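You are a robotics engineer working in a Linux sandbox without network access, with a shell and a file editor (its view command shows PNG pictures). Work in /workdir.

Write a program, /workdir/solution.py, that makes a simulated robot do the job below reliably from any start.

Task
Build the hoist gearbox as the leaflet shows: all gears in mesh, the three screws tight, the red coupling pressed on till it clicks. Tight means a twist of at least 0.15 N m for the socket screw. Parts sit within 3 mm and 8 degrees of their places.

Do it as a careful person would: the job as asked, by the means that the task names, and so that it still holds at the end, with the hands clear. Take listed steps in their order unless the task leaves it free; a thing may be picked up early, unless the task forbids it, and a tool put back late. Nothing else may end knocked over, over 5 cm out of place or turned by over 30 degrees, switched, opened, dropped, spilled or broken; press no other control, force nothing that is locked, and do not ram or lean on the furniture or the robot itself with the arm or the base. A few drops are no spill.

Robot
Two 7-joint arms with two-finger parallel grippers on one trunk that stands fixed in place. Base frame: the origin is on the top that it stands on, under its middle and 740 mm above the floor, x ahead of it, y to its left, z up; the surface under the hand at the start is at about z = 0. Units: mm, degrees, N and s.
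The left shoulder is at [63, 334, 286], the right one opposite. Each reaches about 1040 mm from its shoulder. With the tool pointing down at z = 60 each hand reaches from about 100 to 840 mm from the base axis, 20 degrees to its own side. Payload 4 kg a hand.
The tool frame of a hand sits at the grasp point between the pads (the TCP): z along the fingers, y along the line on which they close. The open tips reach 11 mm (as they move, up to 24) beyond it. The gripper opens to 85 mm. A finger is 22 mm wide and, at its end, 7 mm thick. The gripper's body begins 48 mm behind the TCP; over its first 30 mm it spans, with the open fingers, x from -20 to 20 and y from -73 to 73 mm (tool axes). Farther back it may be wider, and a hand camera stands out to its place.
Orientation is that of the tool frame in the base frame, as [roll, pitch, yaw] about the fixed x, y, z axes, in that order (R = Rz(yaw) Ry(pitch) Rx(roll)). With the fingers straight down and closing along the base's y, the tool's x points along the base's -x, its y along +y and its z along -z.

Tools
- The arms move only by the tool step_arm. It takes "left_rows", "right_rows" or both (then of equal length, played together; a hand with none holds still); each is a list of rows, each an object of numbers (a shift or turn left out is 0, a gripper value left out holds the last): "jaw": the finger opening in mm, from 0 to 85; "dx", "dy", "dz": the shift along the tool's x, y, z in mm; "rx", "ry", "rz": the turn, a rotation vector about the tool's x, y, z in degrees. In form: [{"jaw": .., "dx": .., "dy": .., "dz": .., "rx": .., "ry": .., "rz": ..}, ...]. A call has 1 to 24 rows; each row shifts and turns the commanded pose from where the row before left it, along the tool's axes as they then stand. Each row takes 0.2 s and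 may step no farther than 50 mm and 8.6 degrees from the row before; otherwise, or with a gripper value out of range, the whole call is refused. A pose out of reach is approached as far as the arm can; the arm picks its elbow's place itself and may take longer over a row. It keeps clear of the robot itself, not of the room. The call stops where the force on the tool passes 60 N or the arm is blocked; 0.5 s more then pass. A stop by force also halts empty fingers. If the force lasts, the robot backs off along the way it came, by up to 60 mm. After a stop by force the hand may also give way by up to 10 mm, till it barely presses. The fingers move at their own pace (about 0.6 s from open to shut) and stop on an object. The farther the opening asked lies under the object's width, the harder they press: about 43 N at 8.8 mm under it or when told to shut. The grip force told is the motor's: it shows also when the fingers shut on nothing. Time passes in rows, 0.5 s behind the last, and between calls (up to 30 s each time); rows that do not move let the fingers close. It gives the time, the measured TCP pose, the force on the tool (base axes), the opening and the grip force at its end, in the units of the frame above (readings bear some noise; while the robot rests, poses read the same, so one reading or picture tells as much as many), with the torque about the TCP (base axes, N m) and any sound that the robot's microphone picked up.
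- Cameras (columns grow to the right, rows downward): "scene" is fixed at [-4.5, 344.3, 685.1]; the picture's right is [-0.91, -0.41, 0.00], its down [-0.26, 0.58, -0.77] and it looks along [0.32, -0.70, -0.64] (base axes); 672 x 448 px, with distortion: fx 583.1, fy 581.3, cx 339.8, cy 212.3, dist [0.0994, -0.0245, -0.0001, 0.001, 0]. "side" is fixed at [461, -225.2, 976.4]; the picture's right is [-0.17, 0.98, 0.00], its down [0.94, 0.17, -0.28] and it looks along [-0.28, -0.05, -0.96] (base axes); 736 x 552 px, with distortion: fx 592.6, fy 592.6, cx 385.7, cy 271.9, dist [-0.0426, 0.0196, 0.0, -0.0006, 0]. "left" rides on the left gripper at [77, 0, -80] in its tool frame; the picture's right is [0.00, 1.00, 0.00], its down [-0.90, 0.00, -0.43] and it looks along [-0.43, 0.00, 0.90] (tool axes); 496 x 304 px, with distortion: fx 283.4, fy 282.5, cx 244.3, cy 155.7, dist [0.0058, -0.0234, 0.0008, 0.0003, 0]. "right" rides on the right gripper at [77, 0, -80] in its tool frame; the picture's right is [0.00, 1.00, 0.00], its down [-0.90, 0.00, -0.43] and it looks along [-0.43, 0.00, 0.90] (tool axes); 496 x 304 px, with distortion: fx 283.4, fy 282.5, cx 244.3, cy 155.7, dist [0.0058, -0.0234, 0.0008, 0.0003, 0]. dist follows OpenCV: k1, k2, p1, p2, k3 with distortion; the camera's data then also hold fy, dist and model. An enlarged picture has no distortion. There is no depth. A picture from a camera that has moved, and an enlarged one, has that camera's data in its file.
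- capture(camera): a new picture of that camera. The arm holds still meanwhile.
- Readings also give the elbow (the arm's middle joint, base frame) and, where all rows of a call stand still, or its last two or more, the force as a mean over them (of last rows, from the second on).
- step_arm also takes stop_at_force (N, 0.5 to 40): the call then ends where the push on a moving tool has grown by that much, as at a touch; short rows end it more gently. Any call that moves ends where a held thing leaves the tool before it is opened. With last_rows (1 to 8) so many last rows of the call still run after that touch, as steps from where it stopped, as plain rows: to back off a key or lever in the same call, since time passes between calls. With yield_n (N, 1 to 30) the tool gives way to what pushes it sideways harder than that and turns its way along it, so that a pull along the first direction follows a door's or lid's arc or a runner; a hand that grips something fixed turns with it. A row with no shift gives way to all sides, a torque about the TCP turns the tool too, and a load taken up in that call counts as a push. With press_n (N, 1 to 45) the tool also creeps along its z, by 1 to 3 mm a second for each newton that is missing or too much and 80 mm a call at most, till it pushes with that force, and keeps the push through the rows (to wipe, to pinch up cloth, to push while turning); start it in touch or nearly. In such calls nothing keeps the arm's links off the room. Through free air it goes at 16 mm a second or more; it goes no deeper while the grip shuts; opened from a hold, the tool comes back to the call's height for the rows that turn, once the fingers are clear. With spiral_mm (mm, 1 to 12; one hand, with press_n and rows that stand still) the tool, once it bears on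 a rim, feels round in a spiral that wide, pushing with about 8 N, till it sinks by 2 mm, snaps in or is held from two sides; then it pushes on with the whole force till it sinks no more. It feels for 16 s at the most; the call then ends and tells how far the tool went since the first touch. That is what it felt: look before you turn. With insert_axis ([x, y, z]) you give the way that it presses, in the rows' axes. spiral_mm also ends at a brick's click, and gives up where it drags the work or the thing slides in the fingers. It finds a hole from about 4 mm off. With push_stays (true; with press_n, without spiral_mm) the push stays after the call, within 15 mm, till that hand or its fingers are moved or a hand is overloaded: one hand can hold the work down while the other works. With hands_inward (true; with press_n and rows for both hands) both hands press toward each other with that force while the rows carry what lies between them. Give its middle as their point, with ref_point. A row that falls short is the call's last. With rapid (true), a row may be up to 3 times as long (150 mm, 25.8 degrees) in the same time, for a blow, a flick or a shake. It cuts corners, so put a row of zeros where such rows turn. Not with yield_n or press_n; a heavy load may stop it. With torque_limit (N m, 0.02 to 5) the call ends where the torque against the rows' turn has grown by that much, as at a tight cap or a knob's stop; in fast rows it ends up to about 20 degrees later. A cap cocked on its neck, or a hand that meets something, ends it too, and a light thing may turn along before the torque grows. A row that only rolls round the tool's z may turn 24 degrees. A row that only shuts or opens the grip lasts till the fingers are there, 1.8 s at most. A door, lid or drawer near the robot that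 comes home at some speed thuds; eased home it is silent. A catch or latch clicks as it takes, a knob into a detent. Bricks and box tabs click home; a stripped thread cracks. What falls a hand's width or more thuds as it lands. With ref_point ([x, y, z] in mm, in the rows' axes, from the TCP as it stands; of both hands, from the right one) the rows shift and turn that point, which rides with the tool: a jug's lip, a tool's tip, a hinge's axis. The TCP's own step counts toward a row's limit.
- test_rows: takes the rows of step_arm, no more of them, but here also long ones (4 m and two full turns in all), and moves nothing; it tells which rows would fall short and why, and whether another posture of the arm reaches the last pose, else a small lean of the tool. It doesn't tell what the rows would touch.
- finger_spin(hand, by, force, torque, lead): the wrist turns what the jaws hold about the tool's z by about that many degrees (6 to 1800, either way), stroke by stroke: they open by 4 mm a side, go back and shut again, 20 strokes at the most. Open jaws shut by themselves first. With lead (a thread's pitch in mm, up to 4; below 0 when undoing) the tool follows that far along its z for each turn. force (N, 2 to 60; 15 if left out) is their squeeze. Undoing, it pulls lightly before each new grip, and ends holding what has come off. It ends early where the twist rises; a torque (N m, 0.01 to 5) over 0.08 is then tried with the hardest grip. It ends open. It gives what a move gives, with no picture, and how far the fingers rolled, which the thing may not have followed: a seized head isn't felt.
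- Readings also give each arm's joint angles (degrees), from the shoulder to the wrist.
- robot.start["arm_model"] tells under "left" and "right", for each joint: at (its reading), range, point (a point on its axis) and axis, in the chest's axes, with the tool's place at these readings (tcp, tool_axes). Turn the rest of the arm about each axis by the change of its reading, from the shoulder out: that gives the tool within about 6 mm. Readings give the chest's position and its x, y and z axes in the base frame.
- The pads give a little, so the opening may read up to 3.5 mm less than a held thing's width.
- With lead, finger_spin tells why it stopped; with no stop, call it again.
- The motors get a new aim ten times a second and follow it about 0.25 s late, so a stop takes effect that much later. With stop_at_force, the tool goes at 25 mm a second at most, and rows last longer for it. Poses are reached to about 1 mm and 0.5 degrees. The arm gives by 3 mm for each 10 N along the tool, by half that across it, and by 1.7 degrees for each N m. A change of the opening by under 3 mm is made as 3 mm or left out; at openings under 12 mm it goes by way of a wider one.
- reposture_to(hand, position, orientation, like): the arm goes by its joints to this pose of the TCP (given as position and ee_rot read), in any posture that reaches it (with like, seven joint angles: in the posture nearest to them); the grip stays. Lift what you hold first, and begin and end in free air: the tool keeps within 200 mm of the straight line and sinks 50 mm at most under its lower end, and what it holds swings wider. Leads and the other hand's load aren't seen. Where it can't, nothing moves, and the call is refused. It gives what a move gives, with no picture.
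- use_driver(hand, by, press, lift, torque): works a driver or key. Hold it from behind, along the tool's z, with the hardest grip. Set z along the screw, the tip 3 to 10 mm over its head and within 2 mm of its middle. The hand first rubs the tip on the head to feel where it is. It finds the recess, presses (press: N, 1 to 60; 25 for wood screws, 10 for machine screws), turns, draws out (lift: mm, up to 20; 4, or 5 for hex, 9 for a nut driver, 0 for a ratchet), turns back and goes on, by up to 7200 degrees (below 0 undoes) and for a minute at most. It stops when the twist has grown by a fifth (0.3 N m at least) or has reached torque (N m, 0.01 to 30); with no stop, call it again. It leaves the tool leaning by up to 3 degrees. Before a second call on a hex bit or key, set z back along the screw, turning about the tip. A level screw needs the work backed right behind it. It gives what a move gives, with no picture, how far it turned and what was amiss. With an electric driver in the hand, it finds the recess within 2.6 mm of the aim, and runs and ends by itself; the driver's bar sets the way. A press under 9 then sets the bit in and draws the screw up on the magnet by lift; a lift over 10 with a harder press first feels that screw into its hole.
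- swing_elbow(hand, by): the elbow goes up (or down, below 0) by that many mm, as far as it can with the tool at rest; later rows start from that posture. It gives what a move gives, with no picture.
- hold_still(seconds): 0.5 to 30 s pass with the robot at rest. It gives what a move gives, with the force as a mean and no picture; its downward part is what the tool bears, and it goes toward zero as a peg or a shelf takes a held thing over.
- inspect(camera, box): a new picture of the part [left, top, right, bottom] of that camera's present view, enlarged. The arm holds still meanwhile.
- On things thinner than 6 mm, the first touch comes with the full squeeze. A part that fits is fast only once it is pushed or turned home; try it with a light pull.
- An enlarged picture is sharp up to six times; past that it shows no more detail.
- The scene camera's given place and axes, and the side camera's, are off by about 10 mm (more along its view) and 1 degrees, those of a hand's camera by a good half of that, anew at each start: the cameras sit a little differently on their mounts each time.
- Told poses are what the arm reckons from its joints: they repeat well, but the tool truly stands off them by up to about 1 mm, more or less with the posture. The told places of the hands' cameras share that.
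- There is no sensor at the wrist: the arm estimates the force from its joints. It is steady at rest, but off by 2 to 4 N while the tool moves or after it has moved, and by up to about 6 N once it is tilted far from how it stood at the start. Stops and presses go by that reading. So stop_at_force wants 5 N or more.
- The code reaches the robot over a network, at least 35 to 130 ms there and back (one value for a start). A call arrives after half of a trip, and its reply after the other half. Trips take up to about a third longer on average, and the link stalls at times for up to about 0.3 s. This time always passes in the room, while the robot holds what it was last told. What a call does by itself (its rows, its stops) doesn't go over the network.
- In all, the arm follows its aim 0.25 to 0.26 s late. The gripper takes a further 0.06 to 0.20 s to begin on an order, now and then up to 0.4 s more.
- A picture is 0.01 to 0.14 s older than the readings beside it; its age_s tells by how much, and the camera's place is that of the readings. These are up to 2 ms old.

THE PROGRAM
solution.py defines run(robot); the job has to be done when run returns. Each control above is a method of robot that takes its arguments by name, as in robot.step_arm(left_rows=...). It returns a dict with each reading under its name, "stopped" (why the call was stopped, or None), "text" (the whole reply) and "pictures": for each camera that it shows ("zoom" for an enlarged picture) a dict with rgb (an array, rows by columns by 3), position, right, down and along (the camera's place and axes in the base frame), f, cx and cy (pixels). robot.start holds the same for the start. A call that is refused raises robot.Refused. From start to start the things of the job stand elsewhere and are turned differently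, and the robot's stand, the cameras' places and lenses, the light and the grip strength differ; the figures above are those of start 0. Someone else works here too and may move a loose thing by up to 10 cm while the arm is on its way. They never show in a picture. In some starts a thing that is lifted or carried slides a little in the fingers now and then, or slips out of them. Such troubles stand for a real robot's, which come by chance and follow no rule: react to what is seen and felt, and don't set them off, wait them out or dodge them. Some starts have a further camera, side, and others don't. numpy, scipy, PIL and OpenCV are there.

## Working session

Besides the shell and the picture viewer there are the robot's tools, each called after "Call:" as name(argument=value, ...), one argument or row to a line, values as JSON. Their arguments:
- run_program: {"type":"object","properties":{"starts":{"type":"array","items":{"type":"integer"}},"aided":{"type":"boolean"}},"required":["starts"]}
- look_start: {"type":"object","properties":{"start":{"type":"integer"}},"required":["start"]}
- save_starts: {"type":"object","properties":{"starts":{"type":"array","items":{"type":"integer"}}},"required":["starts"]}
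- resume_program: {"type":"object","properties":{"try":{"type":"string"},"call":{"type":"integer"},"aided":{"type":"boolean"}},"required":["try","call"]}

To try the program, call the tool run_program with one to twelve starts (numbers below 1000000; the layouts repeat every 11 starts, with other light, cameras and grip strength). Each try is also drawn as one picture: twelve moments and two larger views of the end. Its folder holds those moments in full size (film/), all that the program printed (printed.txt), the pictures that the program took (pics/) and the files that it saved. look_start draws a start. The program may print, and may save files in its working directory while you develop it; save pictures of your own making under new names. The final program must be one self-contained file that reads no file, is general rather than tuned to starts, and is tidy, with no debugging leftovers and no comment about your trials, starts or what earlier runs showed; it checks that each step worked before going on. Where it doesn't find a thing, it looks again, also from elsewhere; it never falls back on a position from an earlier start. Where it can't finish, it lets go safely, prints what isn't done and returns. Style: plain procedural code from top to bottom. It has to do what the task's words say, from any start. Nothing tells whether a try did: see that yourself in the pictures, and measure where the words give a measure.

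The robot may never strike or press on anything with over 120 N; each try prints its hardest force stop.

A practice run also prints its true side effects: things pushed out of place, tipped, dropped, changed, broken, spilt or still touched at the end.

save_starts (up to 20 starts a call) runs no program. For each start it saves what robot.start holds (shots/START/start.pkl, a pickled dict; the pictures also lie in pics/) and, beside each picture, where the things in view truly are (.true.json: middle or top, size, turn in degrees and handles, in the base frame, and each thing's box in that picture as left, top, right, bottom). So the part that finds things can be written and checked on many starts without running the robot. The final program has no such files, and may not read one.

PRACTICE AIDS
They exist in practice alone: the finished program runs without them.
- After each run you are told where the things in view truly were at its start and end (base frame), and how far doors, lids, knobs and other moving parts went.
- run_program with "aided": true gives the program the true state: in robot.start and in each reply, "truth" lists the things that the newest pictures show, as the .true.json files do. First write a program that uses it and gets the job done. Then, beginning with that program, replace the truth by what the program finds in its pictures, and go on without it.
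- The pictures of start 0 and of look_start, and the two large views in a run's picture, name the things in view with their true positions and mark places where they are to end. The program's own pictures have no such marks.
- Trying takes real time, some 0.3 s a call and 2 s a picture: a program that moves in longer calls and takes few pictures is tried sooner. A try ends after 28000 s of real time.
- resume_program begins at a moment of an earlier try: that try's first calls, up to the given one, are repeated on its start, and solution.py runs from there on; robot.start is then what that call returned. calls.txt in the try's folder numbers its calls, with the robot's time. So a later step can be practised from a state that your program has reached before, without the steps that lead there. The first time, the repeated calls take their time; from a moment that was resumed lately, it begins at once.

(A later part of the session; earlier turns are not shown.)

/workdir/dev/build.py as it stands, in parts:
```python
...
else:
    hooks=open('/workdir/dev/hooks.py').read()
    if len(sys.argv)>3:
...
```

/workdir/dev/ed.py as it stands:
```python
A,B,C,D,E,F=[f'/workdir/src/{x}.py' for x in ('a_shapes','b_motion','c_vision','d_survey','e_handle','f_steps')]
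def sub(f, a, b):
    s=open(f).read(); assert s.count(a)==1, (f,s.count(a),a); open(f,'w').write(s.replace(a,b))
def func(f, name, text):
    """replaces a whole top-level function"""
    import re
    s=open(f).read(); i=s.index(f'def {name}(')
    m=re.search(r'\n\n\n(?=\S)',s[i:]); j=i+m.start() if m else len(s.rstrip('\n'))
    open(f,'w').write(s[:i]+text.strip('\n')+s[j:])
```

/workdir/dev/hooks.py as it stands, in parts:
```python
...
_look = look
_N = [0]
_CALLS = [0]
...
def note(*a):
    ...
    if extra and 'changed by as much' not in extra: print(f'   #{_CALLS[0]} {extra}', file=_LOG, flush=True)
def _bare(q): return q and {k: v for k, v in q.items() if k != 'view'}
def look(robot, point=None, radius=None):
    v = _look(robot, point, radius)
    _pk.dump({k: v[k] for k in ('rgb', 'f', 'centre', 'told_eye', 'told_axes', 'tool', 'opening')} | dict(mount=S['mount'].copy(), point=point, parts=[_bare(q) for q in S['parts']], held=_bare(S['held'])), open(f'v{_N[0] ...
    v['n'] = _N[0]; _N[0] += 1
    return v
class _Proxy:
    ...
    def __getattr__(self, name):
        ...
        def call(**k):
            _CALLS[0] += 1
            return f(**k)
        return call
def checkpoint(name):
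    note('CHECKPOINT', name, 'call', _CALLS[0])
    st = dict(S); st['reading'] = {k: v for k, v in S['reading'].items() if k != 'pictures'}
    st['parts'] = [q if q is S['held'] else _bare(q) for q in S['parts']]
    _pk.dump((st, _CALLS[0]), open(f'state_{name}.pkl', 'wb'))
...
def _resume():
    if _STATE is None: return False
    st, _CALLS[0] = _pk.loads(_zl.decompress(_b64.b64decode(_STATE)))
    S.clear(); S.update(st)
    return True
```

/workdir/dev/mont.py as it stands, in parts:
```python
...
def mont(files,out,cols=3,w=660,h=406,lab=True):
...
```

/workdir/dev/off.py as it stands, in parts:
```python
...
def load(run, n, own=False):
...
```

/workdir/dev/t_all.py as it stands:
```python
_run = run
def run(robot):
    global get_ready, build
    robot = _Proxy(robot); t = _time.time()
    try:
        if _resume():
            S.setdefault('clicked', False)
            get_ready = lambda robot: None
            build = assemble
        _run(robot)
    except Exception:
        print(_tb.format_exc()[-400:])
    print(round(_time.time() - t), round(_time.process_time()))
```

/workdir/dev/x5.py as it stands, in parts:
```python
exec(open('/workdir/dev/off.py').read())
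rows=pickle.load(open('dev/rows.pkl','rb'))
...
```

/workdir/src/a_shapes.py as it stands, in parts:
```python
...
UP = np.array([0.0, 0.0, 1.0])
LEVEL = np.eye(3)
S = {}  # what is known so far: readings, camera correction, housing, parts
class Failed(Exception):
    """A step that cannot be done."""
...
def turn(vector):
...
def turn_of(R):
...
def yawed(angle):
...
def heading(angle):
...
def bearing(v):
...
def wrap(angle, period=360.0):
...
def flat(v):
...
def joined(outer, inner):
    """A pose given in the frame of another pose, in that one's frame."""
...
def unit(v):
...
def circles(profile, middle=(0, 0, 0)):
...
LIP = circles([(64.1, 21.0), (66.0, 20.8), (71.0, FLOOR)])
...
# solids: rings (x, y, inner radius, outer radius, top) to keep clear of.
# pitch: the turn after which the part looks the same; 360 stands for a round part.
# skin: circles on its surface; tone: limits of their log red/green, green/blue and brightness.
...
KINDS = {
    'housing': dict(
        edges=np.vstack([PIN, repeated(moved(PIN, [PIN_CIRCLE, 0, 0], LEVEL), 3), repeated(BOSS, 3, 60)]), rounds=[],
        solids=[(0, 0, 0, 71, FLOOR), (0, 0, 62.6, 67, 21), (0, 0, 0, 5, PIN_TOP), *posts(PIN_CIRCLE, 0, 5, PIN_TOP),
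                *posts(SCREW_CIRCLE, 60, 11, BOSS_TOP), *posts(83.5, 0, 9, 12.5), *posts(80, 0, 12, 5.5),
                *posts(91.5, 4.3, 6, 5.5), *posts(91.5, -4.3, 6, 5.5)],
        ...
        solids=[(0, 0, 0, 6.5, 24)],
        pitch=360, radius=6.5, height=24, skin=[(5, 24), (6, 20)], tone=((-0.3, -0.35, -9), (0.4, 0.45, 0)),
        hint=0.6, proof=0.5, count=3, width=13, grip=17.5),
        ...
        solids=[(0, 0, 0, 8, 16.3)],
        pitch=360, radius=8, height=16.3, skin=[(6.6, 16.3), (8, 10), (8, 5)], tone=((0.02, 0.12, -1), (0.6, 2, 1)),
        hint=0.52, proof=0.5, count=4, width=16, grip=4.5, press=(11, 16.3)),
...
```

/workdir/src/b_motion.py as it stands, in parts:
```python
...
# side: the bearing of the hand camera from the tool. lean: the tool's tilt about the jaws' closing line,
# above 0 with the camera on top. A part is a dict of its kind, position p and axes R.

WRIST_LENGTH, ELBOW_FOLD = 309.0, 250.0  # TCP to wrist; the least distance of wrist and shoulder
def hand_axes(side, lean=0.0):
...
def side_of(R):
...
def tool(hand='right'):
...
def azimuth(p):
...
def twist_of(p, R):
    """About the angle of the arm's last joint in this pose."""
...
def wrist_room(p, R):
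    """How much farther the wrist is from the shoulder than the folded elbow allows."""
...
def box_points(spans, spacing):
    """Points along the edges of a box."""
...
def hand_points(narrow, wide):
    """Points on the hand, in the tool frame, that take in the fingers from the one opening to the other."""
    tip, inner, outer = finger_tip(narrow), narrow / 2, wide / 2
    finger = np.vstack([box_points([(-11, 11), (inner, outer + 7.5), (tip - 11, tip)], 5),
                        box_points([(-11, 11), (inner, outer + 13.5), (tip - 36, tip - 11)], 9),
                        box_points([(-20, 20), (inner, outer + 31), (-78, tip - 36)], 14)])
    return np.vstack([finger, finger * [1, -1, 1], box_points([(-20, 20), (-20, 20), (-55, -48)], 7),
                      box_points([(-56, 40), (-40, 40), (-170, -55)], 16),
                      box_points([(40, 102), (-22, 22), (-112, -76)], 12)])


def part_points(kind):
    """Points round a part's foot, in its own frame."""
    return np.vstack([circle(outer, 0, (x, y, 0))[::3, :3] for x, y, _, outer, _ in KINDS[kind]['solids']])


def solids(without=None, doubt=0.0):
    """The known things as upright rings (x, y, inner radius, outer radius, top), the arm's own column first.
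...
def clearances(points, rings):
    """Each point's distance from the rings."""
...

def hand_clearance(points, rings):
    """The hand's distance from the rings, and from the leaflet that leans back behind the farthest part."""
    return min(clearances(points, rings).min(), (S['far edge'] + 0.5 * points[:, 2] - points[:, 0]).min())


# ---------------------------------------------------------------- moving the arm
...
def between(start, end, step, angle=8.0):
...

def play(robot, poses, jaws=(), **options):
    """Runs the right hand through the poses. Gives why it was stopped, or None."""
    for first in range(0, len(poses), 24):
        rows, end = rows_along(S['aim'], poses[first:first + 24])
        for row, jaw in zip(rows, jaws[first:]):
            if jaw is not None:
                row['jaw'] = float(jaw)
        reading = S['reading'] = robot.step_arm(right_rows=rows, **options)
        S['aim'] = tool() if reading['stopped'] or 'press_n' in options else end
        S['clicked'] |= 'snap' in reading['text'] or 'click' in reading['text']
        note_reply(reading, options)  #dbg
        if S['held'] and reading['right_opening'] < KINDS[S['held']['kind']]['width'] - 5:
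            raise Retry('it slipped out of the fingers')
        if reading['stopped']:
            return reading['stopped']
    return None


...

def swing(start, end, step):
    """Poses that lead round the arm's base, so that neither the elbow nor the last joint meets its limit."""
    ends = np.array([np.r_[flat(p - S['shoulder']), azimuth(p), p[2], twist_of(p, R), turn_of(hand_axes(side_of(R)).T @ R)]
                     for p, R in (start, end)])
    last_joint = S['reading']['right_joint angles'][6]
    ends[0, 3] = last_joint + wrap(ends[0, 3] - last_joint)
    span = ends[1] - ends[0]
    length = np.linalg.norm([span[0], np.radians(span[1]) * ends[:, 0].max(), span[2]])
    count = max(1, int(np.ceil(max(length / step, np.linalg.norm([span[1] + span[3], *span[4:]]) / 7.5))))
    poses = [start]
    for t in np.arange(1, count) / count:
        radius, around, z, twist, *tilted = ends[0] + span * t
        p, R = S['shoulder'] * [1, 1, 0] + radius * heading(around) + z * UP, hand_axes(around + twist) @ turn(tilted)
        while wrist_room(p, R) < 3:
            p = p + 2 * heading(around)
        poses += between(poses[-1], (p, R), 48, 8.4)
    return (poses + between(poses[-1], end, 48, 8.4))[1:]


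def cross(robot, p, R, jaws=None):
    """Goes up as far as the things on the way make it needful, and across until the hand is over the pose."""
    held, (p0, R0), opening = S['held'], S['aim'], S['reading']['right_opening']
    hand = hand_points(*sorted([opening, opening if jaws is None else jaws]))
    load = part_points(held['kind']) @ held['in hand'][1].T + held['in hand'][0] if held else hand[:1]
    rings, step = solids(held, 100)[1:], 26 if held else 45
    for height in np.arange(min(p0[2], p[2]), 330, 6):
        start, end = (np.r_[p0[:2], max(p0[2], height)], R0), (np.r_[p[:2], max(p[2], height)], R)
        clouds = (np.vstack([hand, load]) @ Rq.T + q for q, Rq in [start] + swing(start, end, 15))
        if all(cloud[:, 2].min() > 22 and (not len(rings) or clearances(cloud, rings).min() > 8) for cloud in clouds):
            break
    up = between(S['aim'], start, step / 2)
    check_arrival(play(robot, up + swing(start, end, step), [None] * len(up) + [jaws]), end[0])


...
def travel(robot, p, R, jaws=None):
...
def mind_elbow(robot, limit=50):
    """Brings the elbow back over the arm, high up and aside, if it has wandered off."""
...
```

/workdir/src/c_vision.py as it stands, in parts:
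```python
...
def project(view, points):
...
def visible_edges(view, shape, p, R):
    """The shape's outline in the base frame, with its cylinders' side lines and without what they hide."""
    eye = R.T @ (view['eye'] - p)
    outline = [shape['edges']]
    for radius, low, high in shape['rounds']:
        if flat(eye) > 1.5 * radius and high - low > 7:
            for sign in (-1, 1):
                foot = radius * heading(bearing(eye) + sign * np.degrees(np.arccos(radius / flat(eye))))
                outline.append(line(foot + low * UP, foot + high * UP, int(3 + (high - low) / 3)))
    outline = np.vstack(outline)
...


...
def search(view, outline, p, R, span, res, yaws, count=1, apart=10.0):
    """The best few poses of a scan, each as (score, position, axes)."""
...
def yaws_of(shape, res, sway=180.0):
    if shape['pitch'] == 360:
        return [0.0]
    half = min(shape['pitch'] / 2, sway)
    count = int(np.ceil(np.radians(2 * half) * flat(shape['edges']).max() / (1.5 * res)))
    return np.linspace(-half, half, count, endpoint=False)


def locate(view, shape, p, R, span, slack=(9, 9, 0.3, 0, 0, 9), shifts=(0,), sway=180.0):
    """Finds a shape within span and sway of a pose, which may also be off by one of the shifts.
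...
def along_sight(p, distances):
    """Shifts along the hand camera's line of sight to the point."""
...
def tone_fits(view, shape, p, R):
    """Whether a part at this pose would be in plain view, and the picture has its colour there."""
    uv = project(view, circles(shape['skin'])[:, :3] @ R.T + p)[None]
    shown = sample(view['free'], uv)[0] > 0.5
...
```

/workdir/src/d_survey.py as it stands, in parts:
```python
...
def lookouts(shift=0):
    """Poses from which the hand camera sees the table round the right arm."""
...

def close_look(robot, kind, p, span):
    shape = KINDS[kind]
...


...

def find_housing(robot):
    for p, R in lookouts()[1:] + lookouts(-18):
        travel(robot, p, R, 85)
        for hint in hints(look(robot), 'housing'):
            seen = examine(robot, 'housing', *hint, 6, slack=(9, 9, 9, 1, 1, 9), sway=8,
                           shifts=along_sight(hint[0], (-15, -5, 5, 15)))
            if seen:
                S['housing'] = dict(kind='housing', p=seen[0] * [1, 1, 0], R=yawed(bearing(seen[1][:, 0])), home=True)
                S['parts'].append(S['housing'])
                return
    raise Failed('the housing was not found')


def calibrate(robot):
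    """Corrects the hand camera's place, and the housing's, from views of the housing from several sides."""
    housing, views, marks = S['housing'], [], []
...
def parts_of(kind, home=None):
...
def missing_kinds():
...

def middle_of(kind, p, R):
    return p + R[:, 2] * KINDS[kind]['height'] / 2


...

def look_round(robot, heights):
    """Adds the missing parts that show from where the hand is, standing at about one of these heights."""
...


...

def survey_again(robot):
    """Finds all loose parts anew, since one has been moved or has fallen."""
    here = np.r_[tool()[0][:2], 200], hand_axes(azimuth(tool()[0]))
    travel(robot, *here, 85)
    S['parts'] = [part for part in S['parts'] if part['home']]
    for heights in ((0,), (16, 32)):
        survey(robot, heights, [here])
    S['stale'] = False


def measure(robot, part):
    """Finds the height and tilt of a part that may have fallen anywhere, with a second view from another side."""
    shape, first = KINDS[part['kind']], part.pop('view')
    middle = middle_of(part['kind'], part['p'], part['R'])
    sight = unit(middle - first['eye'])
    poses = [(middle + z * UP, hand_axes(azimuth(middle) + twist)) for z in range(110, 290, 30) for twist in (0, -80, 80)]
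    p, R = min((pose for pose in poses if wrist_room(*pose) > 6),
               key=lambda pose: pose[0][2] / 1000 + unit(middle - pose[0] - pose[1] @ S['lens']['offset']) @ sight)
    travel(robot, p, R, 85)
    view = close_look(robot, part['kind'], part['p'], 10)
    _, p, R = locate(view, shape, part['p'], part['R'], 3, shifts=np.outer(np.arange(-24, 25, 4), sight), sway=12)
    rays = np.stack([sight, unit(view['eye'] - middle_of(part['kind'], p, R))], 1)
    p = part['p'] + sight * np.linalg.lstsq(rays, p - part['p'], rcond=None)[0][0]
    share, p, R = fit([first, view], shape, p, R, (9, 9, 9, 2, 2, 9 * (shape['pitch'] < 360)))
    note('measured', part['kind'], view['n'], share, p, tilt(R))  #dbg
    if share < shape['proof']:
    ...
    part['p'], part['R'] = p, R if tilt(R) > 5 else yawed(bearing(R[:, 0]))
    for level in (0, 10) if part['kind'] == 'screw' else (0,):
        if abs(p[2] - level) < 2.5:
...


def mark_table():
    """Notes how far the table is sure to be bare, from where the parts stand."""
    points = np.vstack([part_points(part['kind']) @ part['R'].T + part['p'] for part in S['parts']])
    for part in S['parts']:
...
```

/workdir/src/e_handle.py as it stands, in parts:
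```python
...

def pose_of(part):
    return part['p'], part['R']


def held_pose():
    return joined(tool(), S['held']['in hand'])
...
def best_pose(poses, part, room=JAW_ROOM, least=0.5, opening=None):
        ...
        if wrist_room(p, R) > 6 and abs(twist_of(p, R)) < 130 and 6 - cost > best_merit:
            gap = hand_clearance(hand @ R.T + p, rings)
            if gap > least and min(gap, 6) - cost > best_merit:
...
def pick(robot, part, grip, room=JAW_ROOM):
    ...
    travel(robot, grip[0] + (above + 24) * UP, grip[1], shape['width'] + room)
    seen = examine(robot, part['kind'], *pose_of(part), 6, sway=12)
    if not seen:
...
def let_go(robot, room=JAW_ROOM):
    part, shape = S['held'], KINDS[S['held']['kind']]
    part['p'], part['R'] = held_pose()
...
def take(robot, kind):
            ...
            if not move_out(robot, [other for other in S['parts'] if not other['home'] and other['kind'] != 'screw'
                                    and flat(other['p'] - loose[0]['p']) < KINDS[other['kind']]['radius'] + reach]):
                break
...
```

View /workdir/v/m.png

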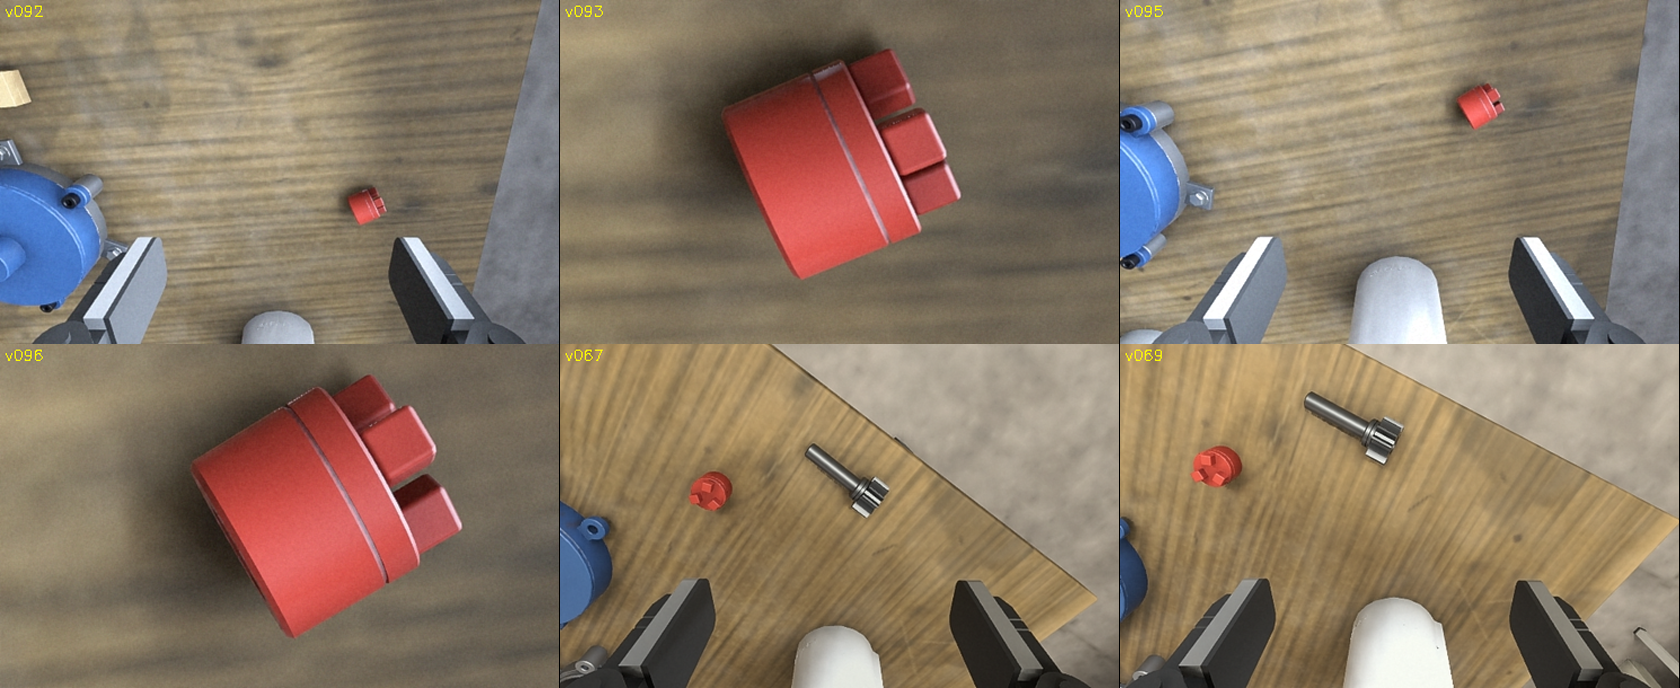

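```bash
cd /workdir && for d in runs/02[2-5]_*; do grep -H -E "DROPPED|slid in|grip missed|no longer|met something" $d/log.txt | cut -c6-110 | head -5; done; grep -h -A12 "test_rows" dev/*.py | head -5; grep -l test_rows runs/*/solution.py | head
```

```text
022_start1/log.txt:[321 t383] RETRY it is no longer where it was
022_start3/log.txt:[314 t496] DROPPED sun [ 158.8 -519.4  118.9]
022_start4/log.txt:[53 t87] RETRY it is no longer where it was
024_start1/log.txt:[201 t302] DROPPED planet [ 331.2 -372.4   96.4]
024_start1/log.txt:[307 t466] DROPPED planet [ 329.9 -351.3   96. ]
024_start1/log.txt:[509 t985] DROPPED screw [ 345.  -142.1   99.7]
024_start1/log.txt:[527 t1010] RETRY it is no longer where it was
024_start1/log.txt:[532 t1014] RETRY it is no longer where it was
024_start22/log.txt:[95 t155] RETRY it is no longer where it was
024_start22/log.txt:[189 t297] RETRY it is no longer where it was
024_start22/log.txt:[195 t302] RETRY it is no longer where it was
024_start23/log.txt:[523 t1096] RETRY the fingers met something
024_start23/log.txt:[531 t1105] DROPPED screw [ 298.5 -169.2   93.9]
024_start24/log.txt:[146 t213] RETRY it is no longer where it was
024_start25/log.txt:[241 t386] DROPPED planet [ 314.7 -152.4   94.8]
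024_start25/log.txt:[339 t548] DROPPED sun [ 140.6 -501.4  189.6]
024_start9/log.txt:[165 t254] RETRY it is no longer where it was
024_start9/log.txt:[173 t263] RETRY it is no longer where it was
024_start9/log.txt:[181 t272] RETRY it is no longer where it was
024_start9/log.txt:[189 t281] RETRY it is no longer where it was
024_start9/log.txt:[197 t290] RETRY it is no longer where it was
025_start1/log.txt:[521 t1086] DROPPED coupling [ 342.2 -354.5  119.5]
025_start25/log.txt:[299 t494] DROPPED sun [ 197.9 -525.    91.7]
025_start28/log.txt:[345 t513] RETRY it has slid in the fingers
025_start9/log.txt:[230 t344] RETRY the grip missed
    return robot.test_rows(**{hand + '_rows': [dict(zip(['dx','dy','dz','rx','ry','rz'], map(float, [*d, *rv])))]})
def ori(psi, lean=0.0):
    """camera side at azimuth psi; lean>0: wrist leans away from the camera side (camera on top)"""
    return down(psi - 180, -lean)
def save(name, z, hand='right'):
runs/004_start1/solution.py
runs/005_start1/solution.py
runs/006_start12/solution.py
runs/007_start12/solution.py
```

```bash
cd /workdir && python3 - <<'E'
import pickle,numpy as np,json,glob
np.set_printoptions(precision=1,suppress=True,linewidth=170)
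s=pickle.load(open('shots/0/start.pkl','rb'))
m=s['arm_model']['right']
for k,v in m.items(): print(k,v)
for st in range(11):
    import sys; sys.path.insert(0,'dev')
    T={}
    for f in glob.glob(f'shots/{st}/pics/*.true.json'):
        for t in json.load(open(f))['things']: T[(t['name'],tuple(np.round(t['centre'][:2]).astype(int)))]=t
    if st in(0,5): print(st,[(k[0],*map(int,k[1]),np.round(t.get('size',[0])).astype(int).tolist()) for k,t in T.items()])
E
```

```text
at [24.33, 12.84, 54.37, 102.32, -11.05, 70.48, -146.89]
range [[-175.0, 175.0], [-126.0, 126.0], [-175.0, 175.0], [2.0, 145.0], [-175.0, 175.0], [-117.0, 117.0], [-175.0, 175.0]]
point [[60.0, -330.0, -128.3], [62.2, -334.9, 0.0], [107.4, -321.4, 205.2], [153.1, -296.7, 409.1], [320.8, -398.5, 338.2], [404.5, -452.8, 302.8], [404.6, -452.6, 135.4]]
axis [[0.0, 0.0, 1.0], [-0.4121, 0.9112, 0.0], [-0.2025, -0.0916, -0.975], [0.482, 0.8574, -0.1806], [-0.7896, 0.5144, 0.3345], [0.5458, 0.8379, 0.0], [0.0003, -0.0002, 1.0]]
slides [False, False, False, False, False, False, False]
tcp [404.5, -452.6, -6.7]
tool_axes [[-1.0, -0.0004, 0.0003], [-0.0004, 1.0, 0.0002], [-0.0003, 0.0002, -1.0]]
0 [('bronze bush', 171, -205, [16, 15, 16]), ('bronze bush', 225, -207, [16, 15, 16]), ('bronze bush', 214, -304, [16, 15, 16]), ('bronze bush', 222, -260, [16, 15, 16]), ('planet gear', 136, -145, [42, 42, 16]), ('planet gear', 135, -263, [42, 42, 16]), ('planet gear', 179, -367, [42, 42, 16]), ('sun gear shaft', 210, -486, [34, 34, 76]), ('ring gear', 371, -463, [123, 124, 18]), ('gearbox cover', 384, -280, [165, 165, 54]), ('socket screw', 395, -35, [13, 13, 24]), ('socket screw', 395, -75, [13, 13, 24]), ('socket screw', 395, -115, [13, 13, 24]), ('drive coupling', 266, -501, [30, 30, 29]), ('leaflet', 584, -215, [420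, 193, 265]), ('hex key', 455, -75, [95, 36, 6])]
5 [('bronze bush', 217, -247, [16, 15, 16]), ('bronze bush', 254, -261, [16, 15, 16]), ('bronze bush', 192, -202, [16, 15, 16]), ('bronze bush', 198, -395, [16, 15, 16]), ('planet gear', 59, -104, [42, 42, 16]), ('planet gear', 101, -235, [42, 42, 16]), ('planet gear', 210, -333, [42, 42, 16]), ('sun gear shaft', 91, -422, [34, 34, 76]), ('ring gear', 403, -467, [123, 124, 18]), ('gearbox cover', 384, -280, [165, 165, 54]), ('socket screw', 395, -35, [13, 13, 24]), ('socket screw', 395, -75, [13, 13, 24]), ('socket screw', 395, -115, [13, 13, 24]), ('drive coupling', 237, -497, [30, 30, 29]), ('hex key', 455, -75, [95, 36, 6]), ('thrust washer', 420, 145, [34, 32, 4])]
```

```bash
cd /workdir && ls -t v | head -40 | tr '\n' ' '; ls runs/002_start0 runs/002_start0/pics | head -40 | tr '\n' ' '; grep -l "thrust" -r shots/*/pics/*.true.json | tr '\n' ' '; grep -h -i "washer" -r runs/00[2-5]*/printed.txt | head -3; grep -A6 -h "test_rows\|would" runs/00[45]*/printed.txt | head -20 | cut -c1-300
```

```text
m.png src_022 m008.png a.png b.png sc1.png sc0.png runs/002_start0: calls.txt film film.png pics printed.txt solution.py  runs/002_start0/pics: 000_left.json 000_left.png 000_right.json 000_right.png 000_scene.json 000_scene.png 000_side.json 000_side.png 005_right.json 005_right.png 006_zoom.json 006_zoom.png 007_zoom.json 007_zoom.png 008_zoom.json 008_zoom.png 009_zoom.json 009_zoom.png 011_zoom.json 011_zoom.png 013_right.json 013_right.png 014_zoom.json 014_zoom.png 015_zoom.json 015_zoom.png 016_zoom.json 016_zoom.png shots/16/pics/000_left.true.json shots/16/pics/000_right.true.json shots/16/pics/000_scene.true.json shots/16/pics/000_side.true.json shots/17/pics/000_left.true.json shots/17/pics/000_right.true.json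 shots/17/pics/000_scene.true.json shots/17/pics/000_side.true.json shots/5/pics/000_left.true.json shots/5/pics/000_right.true.json shots/5/pics/000_scene.true.json shots/5/pics/000_side.true.json shots/8/pics/000_left.true.json shots/8/pics/000_right.true.json shots/8/pics/000_scene.true.json shots/8/pics/000_side.true.json [132, -347, 15] [180.0, 0.0, 180.0] {'stopped': None, 'text': "left hand would fall short: row 1 (row 1: the arm would meet the robot's body; short by 119.0 mm and 0.0 degrees; no clear posture reaches the last pose from here)", 'left hand would fall short': "row 1 (row 1: the arm would meet the rob
[132, -347, 15] [180.0, 0.0, 10.000000000000002] {'stopped': None, 'text': 'left hand would fall short: row 1 (row 1: joint 7 at its end (1 is at the shoulder); short by 132.0 mm and 56.0 degrees; no clear posture reaches the last pose from here)', 'left hand would fall short': 'row 1 (row 1: joint 
[132, -347, 15] [180.0, 15.000000000000009, 10.000000000000002] {'stopped': None, 'text': 'left hand would fall short: row 1 (row 1: joint 7 at its end (1 is at the shoulder); short by 132.0 mm and 56.0 degrees; no clear posture reaches the last pose from here; it does with the tool turned by [-24.0
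[132, -347, 15] [-179.99999999999997, 0.0, 90.00000000000003] {'stopped': None, 'text': "left hand would fall short: row 1 (row 1: the arm would meet the robot's body; short by 110.0 mm and 25.0 degrees; no clear posture reaches the last pose from here)", 'left hand would fall short': "row 1 (row 1:
[135, -263, 15] [-179.99999999999997, 0.0, 90.00000000000003] {'stopped': None, 'text': 'left hand would fall short: row 1 (row 1: the arm would meet the other arm; short by 14.0 mm and 4.0 degrees; no clear posture reaches the last pose from here; it does with the tool turned by [0.0, 15.0, 0.0] de
[135, -263, 15] [180.0, 0.0, 180.0] {'stopped': None, 'text': "left hand would fall short: row 1 (row 1: the arm would meet the robot's body; short by 46.0 mm and 0.0 degrees; no clear posture reaches the last pose from here; it does with the tool turned by [-15.0, 0.0, 0.0] degrees about the base a
[59, -104, 15] [180.0, 0.0, 180.0] {'stopped': None, 'text': 'every row is in reach', 'every row is in reach': ''}
[59, -104, 15] [-179.99999999999997, 0.0, 90.00000000000003] {'stopped': None, 'text': 'every row is in reach', 'every row is in reach': ''}
[59, -104, 15] [180.0, 0.0, 10.000000000000002] {'stopped': None, 'text': 'left hand would fall short: row 1 (row 1: joint 6, 7 at its end (1 is at the shoulder); short by 40.0 mm and 21.0 degrees; another posture of the arm reaches the last pose)', 'left hand would fall short': 'row 1 (row 1: joint
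[259, -412, 15] [180.0, 0.0, 180.0] {'stopped': None, 'text': 'left hand would fall short: row 1 (row 1: joint 4 at its end (1 is at the shoulder); short by 45.0 mm and 0.0 degrees; no clear posture reaches the last pose from here; it does with the tool turned by [-30.0, 0.0, 0.0] degrees about the 
[245, -75, 15] [179.99999999999997, 0.0, -90.00000000000003] {'stopped': None, 'text': 'every row is in reach', 'every row is in reach': ''}
go left [245 -75 100] err [ 0.7 -0.7  0.3] [0.1 0.  0. ] [55.2, 34.3, -14.9, 103.0, 12.1, 44.3, 103.7] [0.4, 0.3, -2.3] t 6.5
still 7.5 [245.2, -75.6, 100.6] [180.0, 0.0, -180.0] [0.8, -0.1, -2.2]
still 8.6 [245.2, -75.6, 100.6] [180.0, 0.0, -180.0] [0.8, -0.1, -2.3]
still 9.9 [245.2, -75.6, 100.6] [180.0, 0.0, -180.0] [0.8, -0.1, -2.3]
zero 10.6 [245.2, -75.6, 100.6] [180.0, 0.0, -180.0] [0.8, -0.1, -2.3]
```

```bash
cd /workdir && python3 - <<'E'
import sys; sys.path.insert(0,'dev')
from mont import mont
import cv2
mont([cv2.imread(f) for f in ('shots/5/pics/000_scene.png','shots/5/pics/000_side.png' if __import__('os').path.exists('shots/5/pics/000_side.png') else 'shots/5/pics/000_left.png','runs/002_start0/pics/006_zoom.png','runs/002_start0/pics/007_zoom.png')],'v/m.png',2,760,500)
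E
python3 - <<'E'
import json,glob
for st in (0,5,6,8):
    T={}
    for f in glob.glob(f'/workdir/shots/{st}/pics/*.true.json'):
        for t in json.load(open(f))['things']: T[t['name']]=t['centre']
    print(st,{k:v for k,v in T.items() if k not in ('bronze bush','planet gear','sun gear shaft','ring gear','gearbox cover','socket screw','drive coupling')})
E
```

```text
0 {'leaflet': [584.0, -215.0, 133.0], 'hex key': [455.0, -75.0, 13.0]}
5 {'hex key': [455.0, -75.0, 13.0], 'thrust washer': [420.0, 145.0, 12.0]}
6 {'leaflet': [584.0, -215.0, 133.0], 'hex key': [455.0, -75.0, 13.0]}
8 {'hex key': [455.0, -75.0, 13.0], 'thrust washer': [420.0, 145.0, 12.0]}
```

View /workdir/v/m.png

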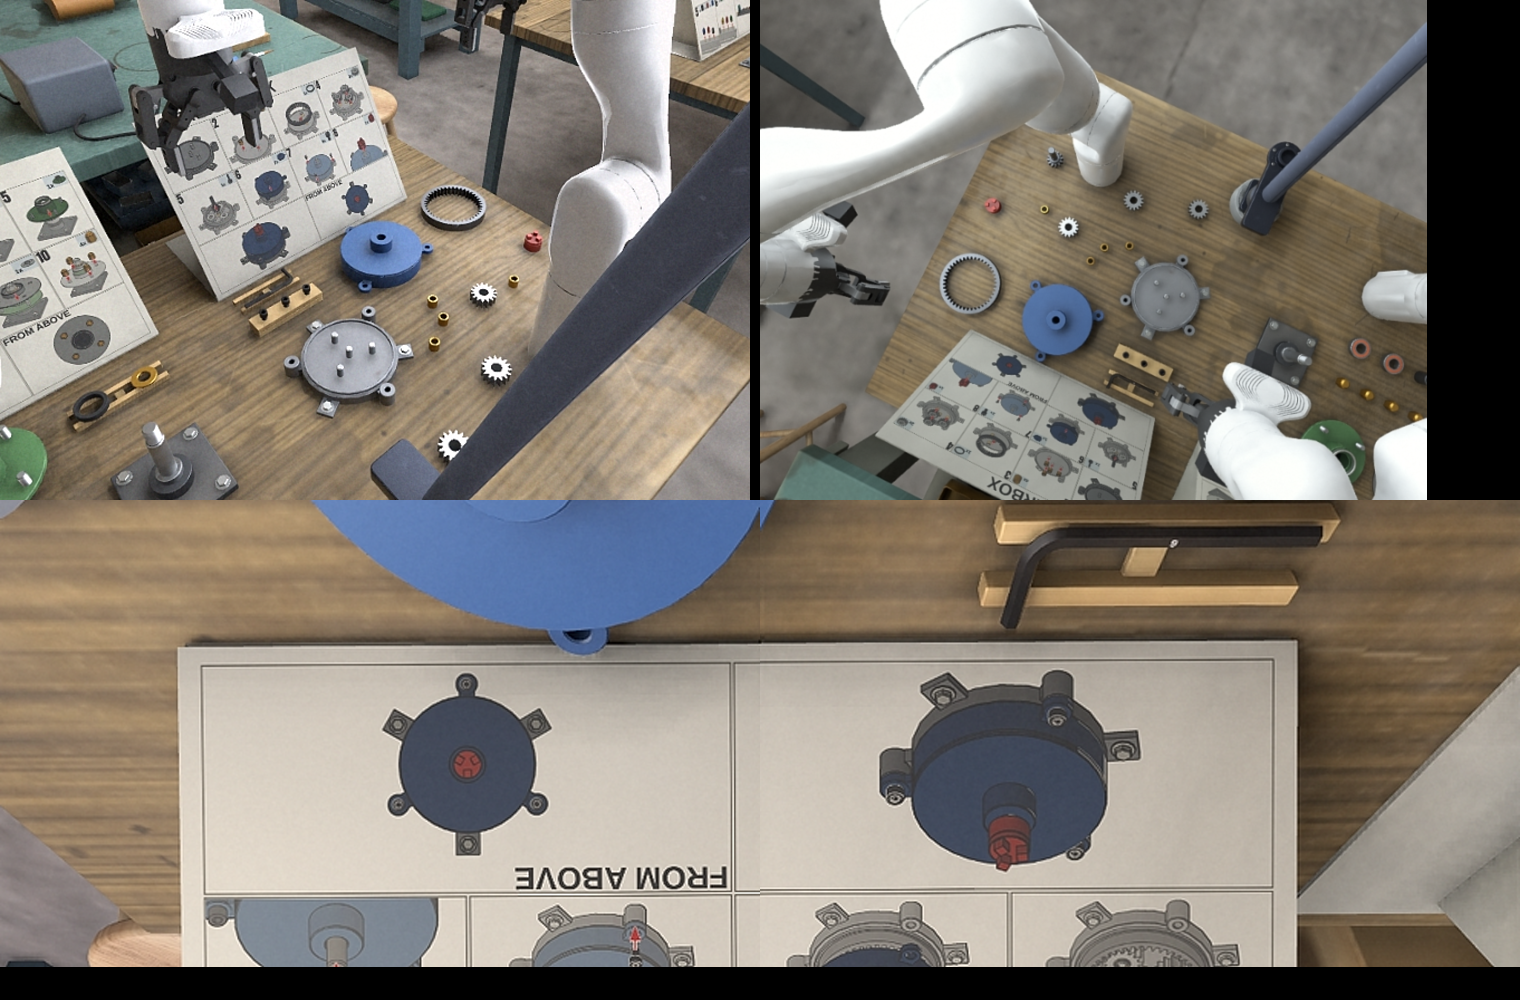

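```bash
cd /workdir && cp -r src v/src_025 && cd dev && cat > p1.py <<'E'
from ed import *
import re
# ---- shapes
s=open(A).read()
s=s.replace("360 stands for a round part.","0 stands for a round part.").replace("pitch=360, radius=6.5","pitch=0, radius=6.5").replace("pitch=360, radius=8","pitch=0, radius=8")
s=s.rstrip('\n')+'''


def toppled(upright, angle, foot, middle, profile, lines=(), **changes):
    """The shape of a part that has toppled by the angle towards its frame's x, with its foot's middle at this height.
    The frame stands on the table, under the point of the part's axis that is given by middle."""
    body = np.array([-middle * np.sin(np.radians(angle)), 0, foot]), turn([0, angle, 0])
    discs = [(body[0] + z * body[1][:, 2], radius) for radius, low, high in profile
             for z in np.linspace(low + min(radius / 2, 4), high - min(radius / 2, 4), 2 + int((high - low) / radius))]
    rings = [(p[0], 0, 0, radius, p[2] + (radius if angle < 180 else 4)) for p, radius in discs]
    shape = dict(upright, body=body, becomes=upright, rounds=profile, solids=rings, pitch=360, grip=2.5,
                 edges=circles([*((radius, z) for radius, *ends in profile for z in ends), *lines]),
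                 radius=max(abs(x) + radius for x, _, _, radius, _ in rings), height=max(ring[4] for ring in rings))
    return shape | changes


# body: the pose in the frame of the part that edges, rounds and skin belong to. becomes: its shape after a quarter turn.
# pinch: the x and z of the finger tips for that turn.
LYING_COUPLING = toppled(KINDS['coupling'], 90, 15, 11, [(15, 0.3, 21), (12, 21, 28.6)], [(15, 16.3)], pinch=(0, 11))
LYING_SCREW = toppled(KINDS['screw'], 81, 4, 16, [(3.9, 0.3, 16), (6.5, 16, 24)], pinch=(-2, 10))
TOPPLED = dict(
    bush=[toppled(KINDS['bush'], 90, 8, 8.1, [(8, 0.2, 16)], pitch=180, pinch=(1.5, 10))],
    planet=[toppled(KINDS['planet'], 90, 20.8, 8, [(20.5, 0, 16)], pitch=180, pinch=(1.5, 12))],
    sun=[toppled(KINDS['sun'], 99.7, 19.6, 38, [(17, 0, 16), (11.5, 16, 23.6), (7, 23.6, 76)], pinch=(0, 11.5))],
    screw=[LYING_SCREW, toppled(KINDS['screw'], 180, 24, 0, LYING_SCREW['rounds'], pitch=0, pinch=(4, 11), width=7.8,
                                grip=10, becomes=LYING_SCREW)],
    coupling=[LYING_COUPLING, toppled(KINDS['coupling'], 180, 29, 0, [(15, 0.3, 21)], [(7.3, 0)], pitch=0, pinch=(-4, 14),
                                      grip=10, becomes=LYING_COUPLING)])


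def body_of(shape):
    return shape.get('body', (np.zeros(3), LEVEL))


def extent(shape):
    return max(shape['radius'], flat(shape['edges']).max())
'''
open(A,'w').write(s)
# ---- part['shape'] everywhere
for f in (B,C,D,E,F):
    s=open(f).read()
    s=s.replace("KINDS[part['kind']]","part['shape']").replace("KINDS[S['held']['kind']]","S['held']['shape']").replace("KINDS[other['kind']]","other['shape']")
    s=s.replace("part_points(held['kind'])","part_points(held['shape'])").replace("part_points(part['kind'])","part_points(part['shape'])")
    s=s.replace("shape['pitch'] < 360","shape['pitch'] > 0").replace("shape['pitch'] == 360","not shape['pitch']")
    s=s.replace("close_look(robot, part['kind'],","close_look(robot, part['shape'],").replace("examine(robot, part['kind'],","examine(robot, part['shape'],")
    open(f,'w').write(s)
sub(B,"def part_points(kind):","def part_points(shape):")
sub(B,"in KINDS[kind]['solids']])","in shape['solids']])")
sub(B,"A part is a dict of its kind, position p and axes R.","A part is a dict of its kind, shape, position p and axes R.")
sub(B,"""                      box_points([(40, 102), (-22, 22), (-112, -76)], 12)])""","""                      box_points([(40, 102), (-22, 22), (-112, -76)], 12),
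                      box_points([(-36, 36), (-36, 36), (-WRIST_LENGTH, -170)], 30)])""")
func(B,'hand_clearance','''
def hand_clearance(points, rings):
    """The hand's distance from the rings, and from the leaflet that leans back behind the farthest part."""
    return min(clearances(points, rings).min(), (S['far edge'] + 0.5 * points[:, 2] - points[:, 0]).min())
''')
sub(B,"reading['right_opening'] < S['held']['shape']['width'] - 5","has_slipped()")
sub(B,"if S['held'] and has_slipped():","if has_slipped():")
sub(B,"def play(robot,",'''def has_slipped():
    return S['held'] and S['reading']['right_opening'] < S['held']['width'] - 4.5


def play(robot,''')
sub(F,"S['held'] and S['reading']['right_opening'] < S['held']['shape']['width'] - 5","has_slipped()")
func(B,'swing','''
def swing(start, end, step):
    """Poses that lead straight across, but round the arm's base, so that neither elbow nor last joint meets its limit."""
    (r0, r1) = radii = [flat(p - S['shoulder']) for p, _ in (start, end)]
    ends = np.array([np.r_[azimuth(p), p[2], twist_of(p, R), turn_of(hand_axes(side_of(R)).T @ R)] for p, R in (start, end)])
    last_joint = S['reading']['right_joint angles'][6]
    ends[0, 2] = last_joint + wrap(ends[0, 2] - last_joint)
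    span = ends[1] - ends[0]
    length = np.linalg.norm([r1 - r0, np.radians(span[0]) * max(radii), span[1]])
    count = max(1, int(np.ceil(max(length / step, np.linalg.norm([span[0] + span[2], *span[3:]]) / 7.5))))
    poses = [start]
    for t in np.arange(1, count) / count:
        around, z, twist, *tilted = ends[0] + span * t
        whole, done, left = np.array([1, t, 1 - t]) * np.sinc(span[0] / 180 * np.array([1, t, 1 - t]))
        radius = max(min(radii), r0 * r1 * whole / (r0 * done + r1 * left))
        p, R = S['shoulder'] * [1, 1, 0] + radius * heading(around) + z * UP, hand_axes(around + twist) @ turn(tilted)
        while wrist_room(p, R) < 3:
            p = p + 2 * heading(around)
        poses += between(poses[-1], (p, R), min(48, 1.4 * step), 8.4)
    return (poses + between(poses[-1], end, min(48, 1.4 * step), 8.4))[1:]
''')
sub(B,"(r0, r1) = radii","r0, r1 = radii")
# ---- vision
sub(C,"""    eye = R.T @ (view['eye'] - p)
    outline = [shape""","""    p, R = joined((p, R), body_of(shape))
    eye = R.T @ (view['eye'] - p)
    outline = [shape""")
sub(C,"np.radians(2 * half) * flat(shape['edges']).max()","np.radians(2 * half) * extent(shape)")
sub(C,"""    uv = project(view, circles(shape['skin'])""","""    p, R = joined((p, R), body_of(shape))
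    uv = project(view, circles(shape['skin'])""")
# ---- survey
func(D,'hints','''
def hints(view, shape, heights):
    """Poses in a wide view at which the shape may stand at one of the heights, the likeliest first."""
    outline = visible_edges(dict(eye=900 * UP), shape, np.zeros(3), LEVEL) if 'body' in shape else shape['edges']
    if shape is KINDS['housing']:
        outline = np.vstack([outline, LIP])
    ray, res, found = view['axes'][:, 2], max(1.0, shape['radius'] / 35), []
    for z in heights:
        found += search(view, outline, view['eye'] + ray * (z - view['eye'][2]) / ray[2], LEVEL, 0.8 * view['eye'][2],
                        res, yaws_of(shape, 1.5 * res), 8 if shape['radius'] < 25 else 2, shape['radius'])
    found.sort(key=lambda hint: -hint[0])
    return [(p, R) for score, p, R in found if score > shape['hint'] and tone_fits(view, shape, p, R)]
''')
func(D,'close_look','''
def close_look(robot, shape, p, span):
    return look(robot, p + shape['height'] / 2 * UP, max(extent(shape), 0.55 * shape['height']) + span + 4)
''')
func(D,'examine','''
def examine(robot, shape, p, R, span, **options):
    """Takes a close look for the shape near the pose. Gives its pose and the view, or None."""
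    view = close_look(robot, shape, p, span)
    share, p, R = locate(view, shape, p, R, span, **options)
    note('examine', name(shape), view['n'], share, p, bearing(R[:, 0]), tone_fits(view, shape, p, R))  #dbg
    return (p, R, view) if share > shape['proof'] else None
''')
func(D,'find_housing','''
def find_housing(robot):
    shape = KINDS['housing']
    for pose in lookouts()[1:] + lookouts(-18):
        travel(robot, *pose, 85)
        for (p, R), yaw in itertools.product(hints(look(robot), shape, (-14, 0, 14))[:2], (0, 60)):
            seen = examine(robot, shape, p, yawed(yaw) @ R, 15, slack=(9, 9, 9, 1, 1, 9), sway=8,
                           shifts=along_sight(p, (-18, -6, 6, 18)))
            if seen:
                S['housing'] = dict(kind='housing', shape=shape, p=seen[0] * [1, 1, 0], R=yawed(bearing(seen[1][:, 0])),
                                    home=True)
                S['parts'].append(S['housing'])
                return
    raise Failed('the housing was not found')
''')
func(D,'middle_of','''
def middle_of(shape, p, R):
    return p + R[:, 2] * shape['height'] / 2
''')
func(D,'is_new','''
def is_new(view, kind, shape, p, R):
    """Whether a part at this pose would be neither inside a known thing nor in line with a known part of its kind."""
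    middle = middle_of(shape, p, R)
    sight = unit(middle - view['eye'])
    apart = [np.linalg.norm(np.cross(middle_of(part['shape'], *pose_of(part)) - middle, sight)) for part in parts_of(kind)]
    return (kind in missing_kinds() and min(apart, default=np.inf) > KINDS[kind]['radius'] + 5
            and clearances(part_points(shape) * 0.5 @ R.T + p + 6 * UP, solids()).min() > 0)
''')
func(D,'look_round','''
def look_round(robot, thorough):
    """Adds the missing parts that show from where the hand is; if thorough, also those that lie or are off the table."""
    view = look(robot)
    for kind in missing_kinds():
        ways = [(KINDS[kind], (10 if kind == 'screw' else 0,))]
        if thorough:
            ways += [(KINDS[kind], (0, 16, 32, 48))] + [(shape, (0, 16, 48)) for shape in TOPPLED.get(kind, [])]
        for shape, heights in ways:
            for p, R in hints(view, shape, heights) if kind in missing_kinds() else []:
                if is_new(view, kind, shape, p, R):
                    seen = examine(robot, shape, p, R, 5, sway=max(8, 400 / shape['radius']),
                                   shifts=along_sight(p, (-6, 0, 6) if len(heights) > 1 else (0,)))
                    if seen and tone_fits(seen[2], shape, *seen[:2]):
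                        S['parts'].append(dict(kind=kind, shape=shape, p=seen[0], R=seen[1], view=seen[2], home=False))
''')
func(D,'survey','''
def survey(robot, first=()):
    """Looks round until all parts are found: quickly at first, then thoroughly and from more places."""
    for thorough, poses in ((False, lookouts()[::-1]), (True, lookouts()[::-1] + lookouts(-18))):
        for p, R in [*first, *poses]:
            if missing_kinds():
                mind_elbow(robot)
                travel(robot, p, R, 85)
                look_round(robot, thorough)
''')
func(D,'survey_again','''
def survey_again(robot):
    """Finds all loose parts anew, since one has been moved or has fallen."""
    p = tool()[0]
    here = S['shoulder'] * [1, 1, 0] + max(170, flat(p - S['shoulder']) - 60) * heading(azimuth(p)) + 200 * UP
    travel(robot, here, hand_axes(azimuth(p)), 85)
    S['parts'] = [part for part in S['parts'] if part['home']]
    survey(robot, [S['aim']])
    S['stale'] = False
''')
s=open(D).read()
s=s.replace("middle_of(part['kind'], part['p'], part['R'])","middle_of(shape, *pose_of(part))").replace("middle_of(part['kind'], p, R)","middle_of(shape, p, R)")
s=s.replace("min((pose for pose in poses if wrist_room(*pose) > 6),","min((pose for pose in poses if wrist_room(*pose) > 6 and flat(pose[0] - S['shoulder']) > 169),")
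s=s.replace("""    poses = [(middle + z * UP, hand_axes(azimuth(middle) + twist)) for z in range(110, 290, 30) for twist in (0, -80, 80)]
    p, R = min((pose for pose in poses if wrist_room(*pose) > 6 and flat(pose[0] - S['shoulder']) > 169),
""","""    over = middle + max(0, 170 - flat(middle - S['shoulder'])) * heading(azimuth(middle))
    poses = [(over + z * UP, hand_axes(azimuth(middle) + twist)) for z in range(110, 290, 30) for twist in (0, -80, 80)]
    p, R = min((pose for pose in poses if wrist_room(*pose) > 6),
""")
s=s.replace("note('measured', part['kind'],","note('measured', name(shape),")
s=s.replace("for level in (0, 10) if part['kind'] == 'screw' else (0,):","for level in (0, 10) if shape is KINDS['screw'] else (0,):")
open(D,'w').write(s)
sub(E,'''def pose_of(part):
    return part['p'], part['R']


''','')
sub(B,"def part_points(shape):",'''def pose_of(part):
    return part['p'], part['R']


def part_points(shape):''')
E
python3 p1.py && cat >> hooks.py <<'E'
E
python3 - <<'E'
s=open('/workdir/dev/hooks.py').read()
s=s.replace("def checkpoint(name):",'''def name(shape):
    for k, v in KINDS.items():
        if v is shape: return k
    for k, vs in TOPPLED.items():
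        for i, v in enumerate(vs):
            if v is shape: return k + '~' + str(i)
def _shape(n): return TOPPLED[n.split('~')[0]][int(n[-1])] if '~' in n else KINDS[n]
def checkpoint(name):''')
s=s.replace("def _bare(q): return q and {k: v for k, v in q.items() if k != 'view'}","def _bare(q): return q and {k: name(v) if k == 'shape' else v for k, v in q.items() if k != 'view'}")
s=s.replace("st['parts'] = [q if q is S['held'] else _bare(q) for q in S['parts']]","st['parts'] = [_bare(q) for q in S['parts']]; st['housing'] = st['parts'][0]\n    st['held'] = next((b for b, q in zip(st['parts'], S['parts']) if q is S['held']), None)")
s=s.replace("    S.clear(); S.update(st)\n","    S.clear(); S.update(st)\n    for q in S['parts']: q['shape'] = _shape(q.get('shape', q['kind']))\n    S.setdefault('tries', 0); S.setdefault('dice', np.random.default_rng(0))\n")
s=s.replace("            return f(**k)\n","            r = f(**k)\n            _TRUTH[0] = r.get('truth')\n            return r\n").replace("_N = [0]","_N = [0]; _TRUTH = [None]")
s=s.replace("dict(mount=S['mount'].copy(),","dict(truth=_TRUTH[0], mount=S['mount'].copy(),")
open('/workdir/dev/hooks.py','w').write(s)
s=open('/workdir/dev/off.py').read()
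s+='''
def name(shape):
    for k, v in KINDS.items():
        if v is shape: return k
    for k, vs in TOPPLED.items():
        for i, v in enumerate(vs):
            if v is shape: return k + '~' + str(i)
def _shape(n): return TOPPLED[n.split('~')[0]][int(n[-1])] if '~' in n else KINDS[n]
def state(f):
    st,_=pickle.load(open(f,'rb')); S.clear(); S.update(st)
    for q in S['parts']: q['shape']=_shape(q.get('shape',q['kind']))
    S.setdefault('tries', 0); S.setdefault('dice', np.random.default_rng(0))
'''
open('/workdir/dev/off.py','w').write(s)
E
grep -n "KINDS\[" ../src/[b-f]*.py | cut -c1-150; sed -n 1,3p t_all.py
```

```text
../src/d_survey.py:25:    if shape is KINDS['housing']:
../src/d_survey.py:48:    shape = KINDS['housing']
../src/d_survey.py:65:    keys = np.array([(x, y, top) for x, y, _, _, top in KINDS['housing']['solids'] if top > 22])
../src/d_survey.py:82:        share, p, R = locate(view, KINDS['housing'], housing['p'], housing['R'], 25, (9, 9, 9, 1, 1, 9),
../src/d_survey.py:84:        if share > KINDS['housing']['proof']:
../src/d_survey.py:112:    return (kind in missing_kinds() and min(apart, default=np.inf) > KINDS[kind]['radius'] + 5
../src/d_survey.py:120:        ways = [(KINDS[kind], (10 if kind == 'screw' else 0,))]
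../src/d_survey.py:122:            ways += [(KINDS[kind], (0, 16, 32, 48))] + [(shape, (0, 16, 48)) for shape in TOPPLED.get(kind, [])]
../src/d_survey.py:171:    for level in (0, 10) if shape is KINDS['screw'] else (0,):
../src/e_handle.py:177:            reach = KINDS[kind]['radius'] + 40
../src/f_steps.py:25:        if height is None and (force != 30 or 'press' not in KINDS[kind]):
../src/f_steps.py:27:        off = np.inf if height is None else max(min(height, felt), 0.7 * KINDS[kind]['height'] * flat(part['R'][:, 2]))
../src/f_steps.py:28:        last = force is None or 'press' not in KINDS[kind]
../src/f_steps.py:70:    lift = max(height, 0.3) + KINDS['screw']['grip'] + finger_tip(KINDS['screw']['width'])
../src/f_steps.py:190:        while len(parts_of(kind, True)) < KINDS[kind]['count']:
../src/f_steps.py:202:              ', '.join(kind for kind in STEPS if len(parts_of(kind, True)) < KINDS[kind]['count']))
_run = run
def run(robot):
    global get_ready, build
```

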